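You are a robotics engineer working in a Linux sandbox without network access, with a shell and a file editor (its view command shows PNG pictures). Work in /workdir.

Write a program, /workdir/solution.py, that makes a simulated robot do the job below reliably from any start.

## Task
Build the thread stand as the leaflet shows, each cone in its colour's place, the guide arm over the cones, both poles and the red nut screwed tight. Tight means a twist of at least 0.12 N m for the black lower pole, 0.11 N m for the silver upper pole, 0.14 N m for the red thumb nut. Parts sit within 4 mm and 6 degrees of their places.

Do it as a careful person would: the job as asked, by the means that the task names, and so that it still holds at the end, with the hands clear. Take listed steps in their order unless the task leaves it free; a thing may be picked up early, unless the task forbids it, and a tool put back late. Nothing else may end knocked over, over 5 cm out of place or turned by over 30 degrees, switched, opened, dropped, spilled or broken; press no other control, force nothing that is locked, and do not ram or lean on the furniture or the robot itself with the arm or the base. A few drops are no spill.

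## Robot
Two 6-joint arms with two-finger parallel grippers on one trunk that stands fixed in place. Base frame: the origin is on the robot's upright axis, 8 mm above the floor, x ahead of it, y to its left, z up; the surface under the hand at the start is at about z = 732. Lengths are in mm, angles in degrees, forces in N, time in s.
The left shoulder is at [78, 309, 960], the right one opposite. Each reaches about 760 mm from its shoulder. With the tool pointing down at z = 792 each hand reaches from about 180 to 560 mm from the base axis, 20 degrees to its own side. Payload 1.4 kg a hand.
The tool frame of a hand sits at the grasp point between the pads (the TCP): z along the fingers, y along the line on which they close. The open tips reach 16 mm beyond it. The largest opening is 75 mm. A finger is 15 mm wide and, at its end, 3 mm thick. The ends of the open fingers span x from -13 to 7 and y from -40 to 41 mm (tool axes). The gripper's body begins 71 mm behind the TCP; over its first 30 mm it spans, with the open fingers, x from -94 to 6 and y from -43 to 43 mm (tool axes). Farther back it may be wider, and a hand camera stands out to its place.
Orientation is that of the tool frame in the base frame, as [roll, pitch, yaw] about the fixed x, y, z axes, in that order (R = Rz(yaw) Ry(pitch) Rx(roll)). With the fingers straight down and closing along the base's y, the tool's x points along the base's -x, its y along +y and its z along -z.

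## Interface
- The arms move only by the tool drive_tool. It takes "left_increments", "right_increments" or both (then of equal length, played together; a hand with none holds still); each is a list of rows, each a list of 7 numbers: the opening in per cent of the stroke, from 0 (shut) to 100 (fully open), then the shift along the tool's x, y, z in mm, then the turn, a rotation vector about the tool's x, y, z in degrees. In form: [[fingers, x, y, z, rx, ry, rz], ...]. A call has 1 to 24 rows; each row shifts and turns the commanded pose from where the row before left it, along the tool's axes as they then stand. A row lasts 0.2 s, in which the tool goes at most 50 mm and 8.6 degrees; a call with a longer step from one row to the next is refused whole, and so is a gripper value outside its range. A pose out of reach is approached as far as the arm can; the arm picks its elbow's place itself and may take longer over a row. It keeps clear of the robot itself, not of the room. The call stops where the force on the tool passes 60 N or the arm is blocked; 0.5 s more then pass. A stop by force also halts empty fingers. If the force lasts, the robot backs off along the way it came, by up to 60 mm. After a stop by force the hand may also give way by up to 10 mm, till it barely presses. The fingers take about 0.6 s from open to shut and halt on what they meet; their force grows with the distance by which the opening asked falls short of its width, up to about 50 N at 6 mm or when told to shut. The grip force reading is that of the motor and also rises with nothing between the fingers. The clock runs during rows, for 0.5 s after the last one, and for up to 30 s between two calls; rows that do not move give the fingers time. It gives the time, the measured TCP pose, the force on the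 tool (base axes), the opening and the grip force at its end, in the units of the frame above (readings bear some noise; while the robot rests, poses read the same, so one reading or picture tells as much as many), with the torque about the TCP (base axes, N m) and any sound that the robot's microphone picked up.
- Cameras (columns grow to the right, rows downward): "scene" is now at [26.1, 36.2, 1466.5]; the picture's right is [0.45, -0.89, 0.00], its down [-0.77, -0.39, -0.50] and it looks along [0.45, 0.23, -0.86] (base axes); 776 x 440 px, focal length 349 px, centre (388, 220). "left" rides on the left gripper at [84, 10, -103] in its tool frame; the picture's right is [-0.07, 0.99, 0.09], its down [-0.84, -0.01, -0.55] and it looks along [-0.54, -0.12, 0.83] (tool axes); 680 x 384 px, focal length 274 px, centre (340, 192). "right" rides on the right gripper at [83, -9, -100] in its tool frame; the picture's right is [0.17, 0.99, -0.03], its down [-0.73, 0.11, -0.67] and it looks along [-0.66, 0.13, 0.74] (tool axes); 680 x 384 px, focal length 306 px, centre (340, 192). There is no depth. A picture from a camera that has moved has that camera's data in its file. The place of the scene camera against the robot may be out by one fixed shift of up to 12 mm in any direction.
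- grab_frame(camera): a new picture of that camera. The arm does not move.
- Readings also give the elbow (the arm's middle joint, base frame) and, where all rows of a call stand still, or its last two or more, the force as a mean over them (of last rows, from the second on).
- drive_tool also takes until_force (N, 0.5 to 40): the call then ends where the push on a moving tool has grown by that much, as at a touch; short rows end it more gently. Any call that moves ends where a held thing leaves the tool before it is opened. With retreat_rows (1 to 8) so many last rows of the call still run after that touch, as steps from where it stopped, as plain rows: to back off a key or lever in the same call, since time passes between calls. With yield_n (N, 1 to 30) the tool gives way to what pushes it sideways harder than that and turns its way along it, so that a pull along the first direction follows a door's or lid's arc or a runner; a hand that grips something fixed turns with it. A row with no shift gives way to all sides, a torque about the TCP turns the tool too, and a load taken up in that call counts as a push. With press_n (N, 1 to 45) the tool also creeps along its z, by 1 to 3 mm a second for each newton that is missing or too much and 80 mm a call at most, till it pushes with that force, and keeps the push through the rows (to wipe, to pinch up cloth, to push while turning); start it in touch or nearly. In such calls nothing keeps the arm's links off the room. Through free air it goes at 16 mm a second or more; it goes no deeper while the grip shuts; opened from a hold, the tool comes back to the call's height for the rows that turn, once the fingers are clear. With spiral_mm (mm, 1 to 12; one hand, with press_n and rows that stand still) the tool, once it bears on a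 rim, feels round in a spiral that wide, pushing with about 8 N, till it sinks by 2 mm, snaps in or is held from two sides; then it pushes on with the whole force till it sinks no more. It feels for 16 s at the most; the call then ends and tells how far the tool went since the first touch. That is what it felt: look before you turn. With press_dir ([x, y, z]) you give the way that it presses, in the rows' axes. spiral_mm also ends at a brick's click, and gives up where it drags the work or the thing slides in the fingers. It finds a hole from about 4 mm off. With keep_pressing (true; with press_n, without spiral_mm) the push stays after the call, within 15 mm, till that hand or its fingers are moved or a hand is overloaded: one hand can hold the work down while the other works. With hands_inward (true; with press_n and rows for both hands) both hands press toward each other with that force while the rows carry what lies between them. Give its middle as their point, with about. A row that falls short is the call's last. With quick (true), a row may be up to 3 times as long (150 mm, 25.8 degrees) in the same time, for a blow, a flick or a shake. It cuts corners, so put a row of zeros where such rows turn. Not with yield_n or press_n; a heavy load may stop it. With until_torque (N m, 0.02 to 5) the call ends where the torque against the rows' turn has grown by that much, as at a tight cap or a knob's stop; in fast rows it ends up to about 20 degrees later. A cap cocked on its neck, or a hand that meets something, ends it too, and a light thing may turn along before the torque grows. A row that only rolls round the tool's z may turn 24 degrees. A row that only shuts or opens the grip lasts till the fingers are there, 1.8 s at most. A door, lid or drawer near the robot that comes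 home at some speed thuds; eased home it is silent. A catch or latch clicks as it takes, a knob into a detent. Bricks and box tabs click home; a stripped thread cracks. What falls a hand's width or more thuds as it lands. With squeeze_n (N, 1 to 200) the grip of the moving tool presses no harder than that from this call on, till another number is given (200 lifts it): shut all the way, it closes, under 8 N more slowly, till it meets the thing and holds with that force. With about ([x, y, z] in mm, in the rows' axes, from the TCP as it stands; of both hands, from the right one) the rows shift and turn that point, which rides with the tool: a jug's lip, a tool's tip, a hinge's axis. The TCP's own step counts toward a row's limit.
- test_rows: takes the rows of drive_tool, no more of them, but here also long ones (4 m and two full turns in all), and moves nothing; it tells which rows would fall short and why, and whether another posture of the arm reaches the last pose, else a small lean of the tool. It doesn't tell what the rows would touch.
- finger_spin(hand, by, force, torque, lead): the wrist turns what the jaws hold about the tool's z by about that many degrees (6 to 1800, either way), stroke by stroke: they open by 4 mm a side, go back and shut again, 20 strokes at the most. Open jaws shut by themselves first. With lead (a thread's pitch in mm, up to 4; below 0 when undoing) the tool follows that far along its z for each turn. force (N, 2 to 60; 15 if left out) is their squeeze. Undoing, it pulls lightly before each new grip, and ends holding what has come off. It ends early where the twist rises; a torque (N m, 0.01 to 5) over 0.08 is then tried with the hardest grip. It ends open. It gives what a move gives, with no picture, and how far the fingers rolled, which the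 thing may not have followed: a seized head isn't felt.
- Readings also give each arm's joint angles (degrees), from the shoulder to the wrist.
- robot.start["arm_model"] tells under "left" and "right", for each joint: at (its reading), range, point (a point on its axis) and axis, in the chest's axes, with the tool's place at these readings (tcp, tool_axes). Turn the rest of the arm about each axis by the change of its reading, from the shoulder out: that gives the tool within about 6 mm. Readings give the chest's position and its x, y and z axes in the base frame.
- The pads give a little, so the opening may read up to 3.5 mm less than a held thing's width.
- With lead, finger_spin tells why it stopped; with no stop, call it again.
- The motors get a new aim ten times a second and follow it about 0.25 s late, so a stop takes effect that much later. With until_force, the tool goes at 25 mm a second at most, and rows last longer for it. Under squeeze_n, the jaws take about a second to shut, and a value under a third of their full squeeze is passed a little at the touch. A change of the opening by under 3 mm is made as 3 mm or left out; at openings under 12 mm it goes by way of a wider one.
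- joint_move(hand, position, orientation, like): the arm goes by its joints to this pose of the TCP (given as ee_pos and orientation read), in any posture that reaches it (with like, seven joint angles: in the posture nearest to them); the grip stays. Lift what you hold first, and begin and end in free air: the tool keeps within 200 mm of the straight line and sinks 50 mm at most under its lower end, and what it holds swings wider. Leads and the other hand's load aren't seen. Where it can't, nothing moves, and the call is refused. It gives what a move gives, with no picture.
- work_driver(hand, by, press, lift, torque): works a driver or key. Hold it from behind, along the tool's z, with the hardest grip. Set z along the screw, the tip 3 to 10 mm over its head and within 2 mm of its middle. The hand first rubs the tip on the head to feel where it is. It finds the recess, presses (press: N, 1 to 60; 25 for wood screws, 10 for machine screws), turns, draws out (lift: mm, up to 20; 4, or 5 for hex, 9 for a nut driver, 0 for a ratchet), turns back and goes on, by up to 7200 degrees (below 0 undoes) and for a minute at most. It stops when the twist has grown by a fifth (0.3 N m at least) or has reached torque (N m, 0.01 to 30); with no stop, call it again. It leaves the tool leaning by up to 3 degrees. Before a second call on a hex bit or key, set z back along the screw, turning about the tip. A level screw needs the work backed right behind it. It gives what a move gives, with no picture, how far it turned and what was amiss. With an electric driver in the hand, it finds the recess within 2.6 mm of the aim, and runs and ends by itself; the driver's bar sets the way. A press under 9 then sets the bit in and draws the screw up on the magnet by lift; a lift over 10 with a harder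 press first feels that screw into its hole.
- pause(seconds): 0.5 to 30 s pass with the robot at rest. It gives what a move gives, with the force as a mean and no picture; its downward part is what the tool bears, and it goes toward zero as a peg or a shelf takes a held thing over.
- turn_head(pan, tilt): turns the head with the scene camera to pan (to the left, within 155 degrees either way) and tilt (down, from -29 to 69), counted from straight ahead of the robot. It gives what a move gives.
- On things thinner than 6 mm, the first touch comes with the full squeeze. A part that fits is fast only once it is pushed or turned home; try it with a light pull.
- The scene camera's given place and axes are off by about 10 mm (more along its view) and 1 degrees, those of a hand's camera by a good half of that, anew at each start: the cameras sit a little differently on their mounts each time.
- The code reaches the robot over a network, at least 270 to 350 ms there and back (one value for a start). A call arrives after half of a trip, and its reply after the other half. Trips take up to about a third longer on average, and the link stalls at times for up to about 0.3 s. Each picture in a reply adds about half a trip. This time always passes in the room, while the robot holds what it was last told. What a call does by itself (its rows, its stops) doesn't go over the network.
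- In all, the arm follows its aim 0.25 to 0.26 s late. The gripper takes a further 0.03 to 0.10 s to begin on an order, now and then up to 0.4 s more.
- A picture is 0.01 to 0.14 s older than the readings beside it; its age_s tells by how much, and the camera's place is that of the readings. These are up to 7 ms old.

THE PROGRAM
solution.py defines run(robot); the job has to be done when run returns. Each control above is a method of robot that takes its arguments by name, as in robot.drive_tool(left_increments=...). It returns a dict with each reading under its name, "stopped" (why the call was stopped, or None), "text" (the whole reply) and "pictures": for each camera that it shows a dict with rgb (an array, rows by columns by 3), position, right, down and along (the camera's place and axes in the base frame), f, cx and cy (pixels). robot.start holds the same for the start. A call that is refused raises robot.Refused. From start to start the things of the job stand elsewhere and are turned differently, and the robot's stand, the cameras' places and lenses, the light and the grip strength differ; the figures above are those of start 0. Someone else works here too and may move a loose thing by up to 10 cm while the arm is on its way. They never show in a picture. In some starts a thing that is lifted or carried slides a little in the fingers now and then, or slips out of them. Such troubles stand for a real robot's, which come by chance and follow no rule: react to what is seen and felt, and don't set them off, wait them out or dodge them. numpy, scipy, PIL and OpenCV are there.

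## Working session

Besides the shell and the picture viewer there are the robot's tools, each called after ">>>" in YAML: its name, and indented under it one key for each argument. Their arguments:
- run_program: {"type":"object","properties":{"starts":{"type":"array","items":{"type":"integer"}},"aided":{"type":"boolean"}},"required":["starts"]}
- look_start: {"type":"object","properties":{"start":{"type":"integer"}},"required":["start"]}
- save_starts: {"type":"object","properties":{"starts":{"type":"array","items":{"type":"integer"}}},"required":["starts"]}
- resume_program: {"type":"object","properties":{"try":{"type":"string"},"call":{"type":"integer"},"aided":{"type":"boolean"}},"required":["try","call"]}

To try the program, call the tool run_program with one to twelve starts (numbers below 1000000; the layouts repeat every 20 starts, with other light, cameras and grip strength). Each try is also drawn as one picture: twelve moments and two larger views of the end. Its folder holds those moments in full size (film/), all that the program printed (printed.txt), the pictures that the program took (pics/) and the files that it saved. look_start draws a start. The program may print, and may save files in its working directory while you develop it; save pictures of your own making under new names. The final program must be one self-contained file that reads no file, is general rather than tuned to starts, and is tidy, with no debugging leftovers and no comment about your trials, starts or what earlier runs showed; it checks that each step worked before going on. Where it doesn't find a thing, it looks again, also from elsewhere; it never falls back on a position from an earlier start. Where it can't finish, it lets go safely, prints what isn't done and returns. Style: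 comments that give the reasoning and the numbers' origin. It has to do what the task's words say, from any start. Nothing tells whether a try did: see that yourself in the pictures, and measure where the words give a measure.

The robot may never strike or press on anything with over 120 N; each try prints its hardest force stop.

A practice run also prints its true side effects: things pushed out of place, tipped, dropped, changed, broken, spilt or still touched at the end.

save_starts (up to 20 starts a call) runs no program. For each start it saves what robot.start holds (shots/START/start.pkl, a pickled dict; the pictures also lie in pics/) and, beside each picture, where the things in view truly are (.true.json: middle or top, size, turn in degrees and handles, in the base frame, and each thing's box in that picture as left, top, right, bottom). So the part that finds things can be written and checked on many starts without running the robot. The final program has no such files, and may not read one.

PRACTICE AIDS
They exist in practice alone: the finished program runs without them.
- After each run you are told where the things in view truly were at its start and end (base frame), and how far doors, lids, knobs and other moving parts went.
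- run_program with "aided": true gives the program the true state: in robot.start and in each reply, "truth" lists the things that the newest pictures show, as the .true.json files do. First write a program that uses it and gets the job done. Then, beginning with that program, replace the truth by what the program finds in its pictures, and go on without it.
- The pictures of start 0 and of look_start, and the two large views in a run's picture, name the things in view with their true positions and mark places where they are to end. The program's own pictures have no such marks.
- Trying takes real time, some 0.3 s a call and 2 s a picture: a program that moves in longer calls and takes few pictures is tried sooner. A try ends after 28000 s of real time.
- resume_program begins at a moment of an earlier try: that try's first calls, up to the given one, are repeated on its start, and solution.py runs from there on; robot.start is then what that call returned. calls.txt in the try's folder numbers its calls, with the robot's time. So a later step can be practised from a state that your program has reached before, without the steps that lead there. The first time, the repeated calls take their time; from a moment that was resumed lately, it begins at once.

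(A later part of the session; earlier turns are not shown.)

>>> run_program:
  starts: [101,102,103,104,105,106,107,108]
  aided: true

```text
start 101: the program ran to its end; ended at 86 s after 48 calls; force stops 0; side effects: none; picture: runs/016_start101/film.png
truly, at the start (base frame, mm): steel spindle middle [485.0, -87.0, 792.0], turned -9.0 degrees; black cone dish middle [287.0, 704.0, 741.0], turned -115.0 degrees; white cone centre middle [353.0, 371.0, 747.0], turned 149.0 degrees; teal thread cone middle [276.0, 382.0, 784.0], turned -53.0 degrees; steel spindle middle [505.0, -130.0, 792.0], turned 1.0 degrees; black cone dish middle [494.0, 706.0, 741.0], turned 12.0 degrees; white cone centre middle [666.0, 202.0, 747.0], turned -164.0 degrees; cream thread cone middle [464.0, 428.0, 784.0], turned 108.0 degrees; steel spindle middle [524.0, -173.0, 792.0], turned 74.0 degrees; black cone dish middle [469.0, 583.0, 741.0], turned -77.0 degrees; white cone centre middle [268.0, 522.0, 747.0], turned 1.0 degrees; orange thread cone middle [324.0, 460.0, 784.0], turned 92.0 degrees; green guide arm middle [329.0, 194.0, 742.0], turned 90.0 degrees; pink thread eyelet middle [591.0, 38.0, 739.0], turned -14.0 degrees; pink thread eyelet middle [369.0, 13.0, 739.0], turned -57.0 degrees; pink thread eyelet middle [316.0, -72.0, 739.0], turned -15.0 degrees
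truly, at the end (base frame, mm): steel spindle middle [485.0, -87.0, 792.0], turned -9.0 degrees; black cone dish middle [287.0, 704.0, 741.0], turned -115.0 degrees; white cone centre middle [353.0, 371.0, 747.0], turned 149.0 degrees; teal thread cone middle [276.0, 382.0, 784.0], turned -53.0 degrees; steel spindle middle [505.0, -130.0, 792.0], turned 1.0 degrees; black cone dish middle [494.0, 706.0, 741.0], turned 12.0 degrees; white cone centre middle [666.0, 202.0, 747.0], turned -164.0 degrees; cream thread cone middle [464.0, 428.0, 784.0], turned 108.0 degrees; steel spindle middle [524.0, -173.0, 792.0], turned 74.0 degrees; black cone dish middle [469.0, 583.0, 741.0], turned -77.0 degrees; white cone centre middle [268.0, 522.0, 747.0], turned 1.0 degrees; orange thread cone middle [324.0, 460.0, 784.0], turned 92.0 degrees; green guide arm middle [329.0, 194.0, 742.0], turned 90.0 degrees; pink thread eyelet middle [591.0, 38.0, 739.0], turned -14.0 degrees; pink thread eyelet middle [369.0, 13.0, 739.0], turned -57.0 degrees; pink thread eyelet middle [316.0, -72.0, 739.0], turned -15.0 degrees
failed 1 Trouble("the right camera's pictures don't agree with the head's")

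start 102: the program ran to its end; ended at 1428 s after 830 calls; force stops 0; side effects: stand arm is still touched; picture: runs/016_start102/film.png
truly, at the start (base frame, mm): steel spindle middle [458.0, -99.0, 795.0], turned 79.0 degrees; black cone dish middle [296.0, 652.0, 744.0], turned -101.0 degrees; white cone centre middle [328.0, 338.0, 750.0], turned 179.0 degrees; teal thread cone middle [536.0, 478.0, 788.0], turned -7.0 degrees; steel spindle middle [487.0, -137.0, 795.0], turned -138.0 degrees; black cone dish middle [372.0, 577.0, 744.0], turned -140.0 degrees; white cone centre middle [287.0, 458.0, 750.0], turned -166.0 degrees; cream thread cone middle [445.0, 474.0, 788.0], turned -55.0 degrees; steel spindle middle [515.0, -175.0, 795.0], turned 152.0 degrees; black cone dish middle [570.0, 625.0, 744.0], turned -147.0 degrees; white cone centre middle [437.0, 362.0, 750.0], turned 143.0 degrees; orange thread cone middle [358.0, 433.0, 788.0], turned 54.0 degrees; green guide arm middle [330.0, 166.0, 745.0], turned 66.0 degrees; pink thread eyelet middle [483.0, 9.0, 743.0], turned 62.0 degrees; pink thread eyelet middle [297.0, -67.0, 743.0], turned -42.0 degrees; pink thread eyelet middle [321.0, 245.0, 743.0], turned -85.0 degrees
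truly, at the end (base frame, mm): black cone dish middle [465.0, 99.0, 763.0], turned 177.0 degrees; teal thread cone middle [470.0, 264.0, 811.0], turned -13.0 degrees; black cone dish middle [468.0, 183.0, 763.0], turned 179.0 degrees; cream thread cone middle [468.0, 184.0, 811.0], turned -96.0 degrees; black cone dish middle [470.0, 266.0, 763.0], turned -179.0 degrees; orange thread cone middle [467.0, 98.0, 811.0], turned -7.0 degrees; green guide arm middle [330.0, 166.0, 774.0], turned 66.0 degrees; pink thread eyelet middle [483.0, 9.0, 743.0], turned 62.0 degrees; pink thread eyelet middle [297.0, -67.0, 743.0], turned -42.0 degrees; pink thread eyelet middle [321.0, 245.0, 743.0], turned -85.0 degrees; black lower pole middle [540.0, 181.0, 829.0], turned -167.0 degrees; silver upper pole middle [540.0, 181.0, 947.0], turned -82.0 degrees; red thumb nut middle [516.0, -256.0, 765.0], turned -1.0 degrees; thread stand foot middle [494.0, 182.0, 756.0], turned -92.0 degrees; parts rack middle [502.0, -156.0, 758.0], turned -53.0 degrees
failed 18 Trouble('the seat of the guide arm is out of reach')

start 103: the program ran to its end; ended at 2009 s after 1186 calls; force stops 0; side effects: none; picture: runs/016_start103/film.png
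truly, at the start (base frame, mm): steel spindle middle [514.0, -127.0, 807.0], turned -1.0 degrees; black cone dish middle [262.0, 609.0, 756.0], turned 55.0 degrees; white cone centre middle [393.0, 525.0, 762.0], turned -81.0 degrees; teal thread cone middle [321.0, 345.0, 799.0], turned 104.0 degrees; steel spindle middle [493.0, -170.0, 807.0], turned 146.0 degrees; black cone dish middle [377.0, 673.0, 756.0], turned -75.0 degrees; white cone centre middle [457.0, 595.0, 762.0], turned -127.0 degrees; cream thread cone middle [317.0, 442.0, 799.0], turned -126.0 degrees; steel spindle middle [471.0, -212.0, 807.0], turned -95.0 degrees; black cone dish middle [547.0, 384.0, 756.0], turned -16.0 degrees; white cone centre middle [428.0, 411.0, 762.0], turned 104.0 degrees; orange thread cone middle [595.0, 536.0, 799.0], turned 153.0 degrees; green guide arm middle [338.0, 164.0, 757.0], turned 99.0 degrees; pink thread eyelet middle [451.0, 40.0, 754.0], turned 27.0 degrees; pink thread eyelet middle [488.0, -14.0, 754.0], turned -170.0 degrees; pink thread eyelet middle [396.0, 7.0, 754.0], turned 136.0 degrees
truly, at the end (base frame, mm): black cone dish middle [626.0, 110.0, 775.0], turned 37.0 degrees; teal thread cone middle [497.0, 213.0, 822.0], turned 85.0 degrees; black cone dish middle [561.0, 162.0, 775.0], turned -104.0 degrees; cream thread cone middle [561.0, 163.0, 822.0], turned -163.0 degrees; black cone dish middle [496.0, 214.0, 775.0], turned -55.0 degrees; orange thread cone middle [628.0, 109.0, 822.0], turned 114.0 degrees; green guide arm middle [584.0, 189.0, 1004.0], turned -37.0 degrees; pink thread eyelet middle [496.0, 210.0, 1001.0], turned 20.0 degrees; pink thread eyelet middle [563.0, 160.0, 1001.0], turned -140.0 degrees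; pink thread eyelet middle [630.0, 110.0, 1001.0], turned 159.0 degrees; black lower pole middle [606.0, 219.0, 841.0], turned -100.0 degrees; silver upper pole middle [606.0, 218.0, 959.0], turned 84.0 degrees; red thumb nut middle [606.0, 218.0, 1021.0], turned -101.0 degrees; green rivet tray middle [327.0, 862.0, 752.0], turned -77.0 degrees
built

start 104: the program ran to its end; ended at 47 s after 28 calls; force stops 0; side effects: none; picture: runs/016_start104/film.png
truly, at the start (base frame, mm): steel spindle middle [399.0, -240.0, 807.0], turned -29.0 degrees; black cone dish middle [308.0, 540.0, 756.0], turned -38.0 degrees; white cone centre middle [299.0, 299.0, 762.0], turned 81.0 degrees; teal thread cone middle [388.0, 320.0, 799.0], turned 150.0 degrees; steel spindle middle [397.0, -287.0, 807.0], turned -129.0 degrees; black cone dish middle [454.0, 442.0, 756.0], turned -139.0 degrees; white cone centre middle [390.0, 222.0, 762.0], turned -140.0 degrees; orange thread cone middle [290.0, 366.0, 799.0], turned -27.0 degrees; steel spindle middle [396.0, -334.0, 807.0], turned 7.0 degrees; black cone dish middle [606.0, 488.0, 756.0], turned -72.0 degrees; white cone centre middle [568.0, 202.0, 762.0], turned 105.0 degrees; cream thread cone middle [577.0, 273.0, 799.0], turned -62.0 degrees; green guide arm middle [258.0, 56.0, 757.0], turned -95.0 degrees; pink thread eyelet middle [257.0, -145.0, 755.0], turned 89.0 degrees; pink thread eyelet middle [305.0, -54.0, 755.0], turned 59.0 degrees; pink thread eyelet middle [533.0, -137.0, 755.0], turned -175.0 degrees
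truly, at the end (base frame, mm): steel spindle middle [399.0, -240.0, 807.0], turned -29.0 degrees; black cone dish middle [308.0, 540.0, 756.0], turned -38.0 degrees; white cone centre middle [299.0, 299.0, 762.0], turned 81.0 degrees; teal thread cone middle [388.0, 320.0, 799.0], turned 150.0 degrees; steel spindle middle [397.0, -287.0, 807.0], turned -129.0 degrees; black cone dish middle [454.0, 442.0, 756.0], turned -139.0 degrees; white cone centre middle [390.0, 222.0, 762.0], turned -140.0 degrees; orange thread cone middle [290.0, 366.0, 799.0], turned -27.0 degrees; steel spindle middle [396.0, -334.0, 807.0], turned 7.0 degrees; black cone dish middle [606.0, 488.0, 756.0], turned -72.0 degrees; white cone centre middle [568.0, 202.0, 762.0], turned 105.0 degrees; cream thread cone middle [577.0, 273.0, 799.0], turned -62.0 degrees; green guide arm middle [258.0, 56.0, 757.0], turned -95.0 degrees; pink thread eyelet middle [257.0, -145.0, 755.0], turned 89.0 degrees; pink thread eyelet middle [305.0, -54.0, 755.0], turned 59.0 degrees; pink thread eyelet middle [533.0, -137.0, 755.0], turned -175.0 degrees
failed 1 Trouble("the left camera's pictures don't agree with the head's")

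start 105: the program ran to its end; ended at 2083 s after 1177 calls; force stops 0; side effects: none; picture: runs/016_start105/film.png
truly, at the start (base frame, mm): steel spindle middle [416.0, -225.0, 792.0], turned 64.0 degrees; black cone dish middle [374.0, 553.0, 740.0], turned 104.0 degrees; white cone centre middle [356.0, 151.0, 746.0], turned 78.0 degrees; cream thread cone middle [323.0, 381.0, 785.0], turned -160.0 degrees; steel spindle middle [411.0, -273.0, 792.0], turned 61.0 degrees; black cone dish middle [488.0, 509.0, 740.0], turned 167.0 degrees; white cone centre middle [635.0, 126.0, 746.0], turned -72.0 degrees; orange thread cone middle [527.0, 282.0, 785.0], turned 123.0 degrees; steel spindle middle [405.0, -320.0, 792.0], turned 51.0 degrees; black cone dish middle [641.0, 478.0, 740.0], turned -98.0 degrees; white cone centre middle [556.0, 348.0, 746.0], turned -150.0 degrees; teal thread cone middle [464.0, 348.0, 785.0], turned 148.0 degrees; green guide arm middle [357.0, -47.0, 741.0], turned -94.0 degrees; pink thread eyelet middle [264.0, -130.0, 739.0], turned 150.0 degrees; pink thread eyelet middle [620.0, -199.0, 739.0], turned -26.0 degrees; pink thread eyelet middle [569.0, -232.0, 739.0], turned -65.0 degrees
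truly, at the end (base frame, mm): black cone dish middle [507.0, 2.0, 760.0], turned 34.0 degrees; cream thread cone middle [527.0, 83.0, 808.0], turned 128.0 degrees; black cone dish middle [525.0, 84.0, 760.0], turned 124.0 degrees; orange thread cone middle [507.0, 2.0, 808.0], turned 102.0 degrees; black cone dish middle [488.0, -81.0, 760.0], turned -161.0 degrees; teal thread cone middle [489.0, -82.0, 808.0], turned 118.0 degrees; green guide arm middle [542.0, -7.0, 991.0], turned -103.0 degrees; pink thread eyelet middle [487.0, -81.0, 989.0], turned 130.0 degrees; pink thread eyelet middle [528.0, 90.0, 993.0], turned -38.0 degrees; pink thread eyelet middle [506.0, 2.0, 989.0], turned -69.0 degrees; black lower pole middle [578.0, -15.0, 827.0], turned 112.0 degrees; silver upper pole middle [578.0, -15.0, 946.0], turned -5.0 degrees; red thumb nut middle [578.0, -15.0, 1009.0], turned -113.0 degrees
built

start 106: the program ran to its end; ended at 2105 s after 1218 calls; force stops 0; side effects: none; picture: runs/016_start106/film.png
truly, at the start (base frame, mm): steel spindle middle [502.0, -99.0, 794.0], turned 23.0 degrees; black cone dish middle [323.0, 625.0, 744.0], turned -96.0 degrees; white cone centre middle [396.0, 362.0, 749.0], turned 21.0 degrees; teal thread cone middle [612.0, 385.0, 786.0], turned 166.0 degrees; steel spindle middle [486.0, -142.0, 794.0], turned -95.0 degrees; black cone dish middle [467.0, 543.0, 744.0], turned 95.0 degrees; white cone centre middle [634.0, 583.0, 749.0], turned 148.0 degrees; orange thread cone middle [509.0, 392.0, 786.0], turned -104.0 degrees; steel spindle middle [469.0, -186.0, 794.0], turned 145.0 degrees; black cone dish middle [607.0, 516.0, 744.0], turned 97.0 degrees; white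 cone centre middle [365.0, 458.0, 749.0], turned -10.0 degrees; cream thread cone middle [283.0, 494.0, 786.0], turned -163.0 degrees; green guide arm middle [309.0, 184.0, 745.0], turned -92.0 degrees; pink thread eyelet middle [317.0, -287.0, 742.0], turned 20.0 degrees; pink thread eyelet middle [344.0, -11.0, 742.0], turned -86.0 degrees; pink thread eyelet middle [391.0, -296.0, 742.0], turned 28.0 degrees
truly, at the end (base frame, mm): black cone dish middle [455.0, 60.0, 762.0], turned -154.0 degrees; teal thread cone middle [480.0, 221.0, 808.0], turned 149.0 degrees; black cone dish middle [467.0, 141.0, 762.0], turned 86.0 degrees; orange thread cone middle [468.0, 142.0, 808.0], turned -131.0 degrees; black cone dish middle [479.0, 221.0, 762.0], turned 69.0 degrees; cream thread cone middle [454.0, 59.0, 808.0], turned 109.0 degrees; green guide arm middle [502.0, 134.0, 985.0], turned -95.0 degrees; pink thread eyelet middle [467.0, 138.0, 983.0], turned 23.0 degrees; pink thread eyelet middle [474.0, 219.0, 983.0], turned -74.0 degrees; pink thread eyelet middle [459.0, 57.0, 983.0], turned 82.0 degrees; black lower pole middle [537.0, 131.0, 827.0], turned -33.0 degrees; silver upper pole middle [537.0, 131.0, 941.0], turned 24.0 degrees; red thumb nut middle [537.0, 131.0, 1002.0], turned 144.0 degrees
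built

start 107: the program ran to its end; ended at 1960 s after 1264 calls; force stops 0; side effects: none; picture: runs/016_start107/film.png
truly, at the start (base frame, mm): steel spindle middle [485.0, -90.0, 792.0], turned 147.0 degrees; black cone dish middle [636.0, 295.0, 739.0], turned 111.0 degrees; white cone centre middle [350.0, 261.0, 745.0], turned -74.0 degrees; teal thread cone middle [551.0, 660.0, 784.0], turned -88.0 degrees; steel spindle middle [489.0, -139.0, 792.0], turned 98.0 degrees; black cone dish middle [489.0, 586.0, 739.0], turned -104.0 degrees; white cone centre middle [570.0, 410.0, 745.0], turned -36.0 degrees; cream thread cone middle [395.0, 503.0, 784.0], turned 148.0 degrees; steel spindle middle [492.0, -187.0, 792.0], turned 179.0 degrees; black cone dish middle [610.0, 497.0, 739.0], turned 148.0 degrees; white cone centre middle [458.0, 328.0, 745.0], turned -137.0 degrees; orange thread cone middle [489.0, 419.0, 784.0], turned -95.0 degrees; green guide arm middle [397.0, 75.0, 740.0], turned -103.0 degrees; pink thread eyelet middle [423.0, 18.0, 737.0], turned 95.0 degrees; pink thread eyelet middle [338.0, -146.0, 737.0], turned 4.0 degrees; pink thread eyelet middle [636.0, -104.0, 737.0], turned 71.0 degrees
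truly, at the end (base frame, mm): black cone dish middle [481.0, 219.0, 759.0], turned 132.0 degrees; teal thread cone middle [480.0, 219.0, 808.0], turned -138.0 degrees; black cone dish middle [536.0, 153.0, 759.0], turned -174.0 degrees; cream thread cone middle [538.0, 153.0, 808.0], turned 89.0 degrees; black cone dish middle [591.0, 86.0, 759.0], turned 137.0 degrees; orange thread cone middle [590.0, 87.0, 808.0], turned -126.0 degrees; green guide arm middle [565.0, 176.0, 994.0], turned -48.0 degrees; pink thread eyelet middle [423.0, 18.0, 737.0], turned 95.0 degrees; pink thread eyelet middle [338.0, -146.0, 737.0], turned 4.0 degrees; pink thread eyelet middle [636.0, -104.0, 737.0], turned 71.0 degrees; black lower pole middle [593.0, 201.0, 827.0], turned 157.0 degrees; silver upper pole middle [593.0, 201.0, 949.0], turned -14.0 degrees; red thumb nut middle [593.0, 201.0, 1021.0], turned 66.0 degrees; brass rivet cap middle [411.0, 829.0, 739.0], turned -124.0 degrees
failed 19 Trouble('no hand can bring a nut to its seat')

start 108: the program ran to its end; ended at 77 s after 47 calls; force stops 0; side effects: none; picture: runs/016_start108/film.png
truly, at the start (base frame, mm): steel spindle middle [491.0, -155.0, 801.0], turned -53.0 degrees; black cone dish middle [387.0, 592.0, 749.0], turned 113.0 degrees; white cone centre middle [451.0, 470.0, 755.0], turned -3.0 degrees; teal thread cone middle [568.0, 455.0, 793.0], turned 136.0 degrees; steel spindle middle [477.0, -201.0, 801.0], turned -176.0 degrees; black cone dish middle [508.0, 601.0, 749.0], turned -82.0 degrees; white cone centre middle [652.0, 270.0, 755.0], turned -61.0 degrees; cream thread cone middle [342.0, 306.0, 793.0], turned 162.0 degrees; steel spindle middle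 [463.0, -246.0, 801.0], turned 22.0 degrees; black cone dish middle [636.0, 595.0, 749.0], turned -60.0 degrees; white cone centre middle [637.0, 59.0, 755.0], turned 62.0 degrees; orange thread cone middle [662.0, 384.0, 793.0], turned 20.0 degrees; green guide arm middle [362.0, 162.0, 750.0], turned -95.0 degrees; pink thread eyelet middle [327.0, -244.0, 748.0], turned 72.0 degrees; pink thread eyelet middle [364.0, 119.0, 748.0], turned 176.0 degrees; pink thread eyelet middle [637.0, -78.0, 748.0], turned 64.0 degrees
truly, at the end (base frame, mm): steel spindle middle [491.0, -155.0, 801.0], turned -53.0 degrees; black cone dish middle [387.0, 592.0, 749.0], turned 113.0 degrees; white cone centre middle [451.0, 470.0, 755.0], turned -3.0 degrees; teal thread cone middle [568.0, 455.0, 793.0], turned 136.0 degrees; steel spindle middle [477.0, -201.0, 801.0], turned -176.0 degrees; black cone dish middle [508.0, 601.0, 749.0], turned -82.0 degrees; white cone centre middle [652.0, 270.0, 755.0], turned -61.0 degrees; cream thread cone middle [342.0, 306.0, 793.0], turned 162.0 degrees; steel spindle middle [463.0, -246.0, 801.0], turned 22.0 degrees; black cone dish middle [636.0, 595.0, 749.0], turned -60.0 degrees; white cone centre middle [637.0, 59.0, 755.0], turned 62.0 degrees; orange thread cone middle [662.0, 384.0, 793.0], turned 20.0 degrees; green guide arm middle [362.0, 162.0, 750.0], turned -95.0 degrees; pink thread eyelet middle [327.0, -244.0, 748.0], turned 72.0 degrees; pink thread eyelet middle [364.0, 119.0, 748.0], turned 176.0 degrees; pink thread eyelet middle [637.0, -78.0, 748.0], turned 64.0 degrees
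failed 1 Trouble("the right camera's pictures don't agree with the head's")
```

```bash
cd /workdir; wc -l src/*; ls runs | tail -12
```

```text
   164 src/a_geom.py
   165 src/b_shapes.py
   310 src/c_kin.py
   291 src/d_world.py
   339 src/e_find.py
   210 src/f_motion.py
   139 src/g_look.py
   198 src/h_plan.py
   288 src/i_skills.py
   146 src/j_main.py
  2250 total
012_start0
013_start0
014_start0
015_start0
016_start101
016_start102
016_start103
016_start104
016_start105
016_start106
016_start107
016_start108
```

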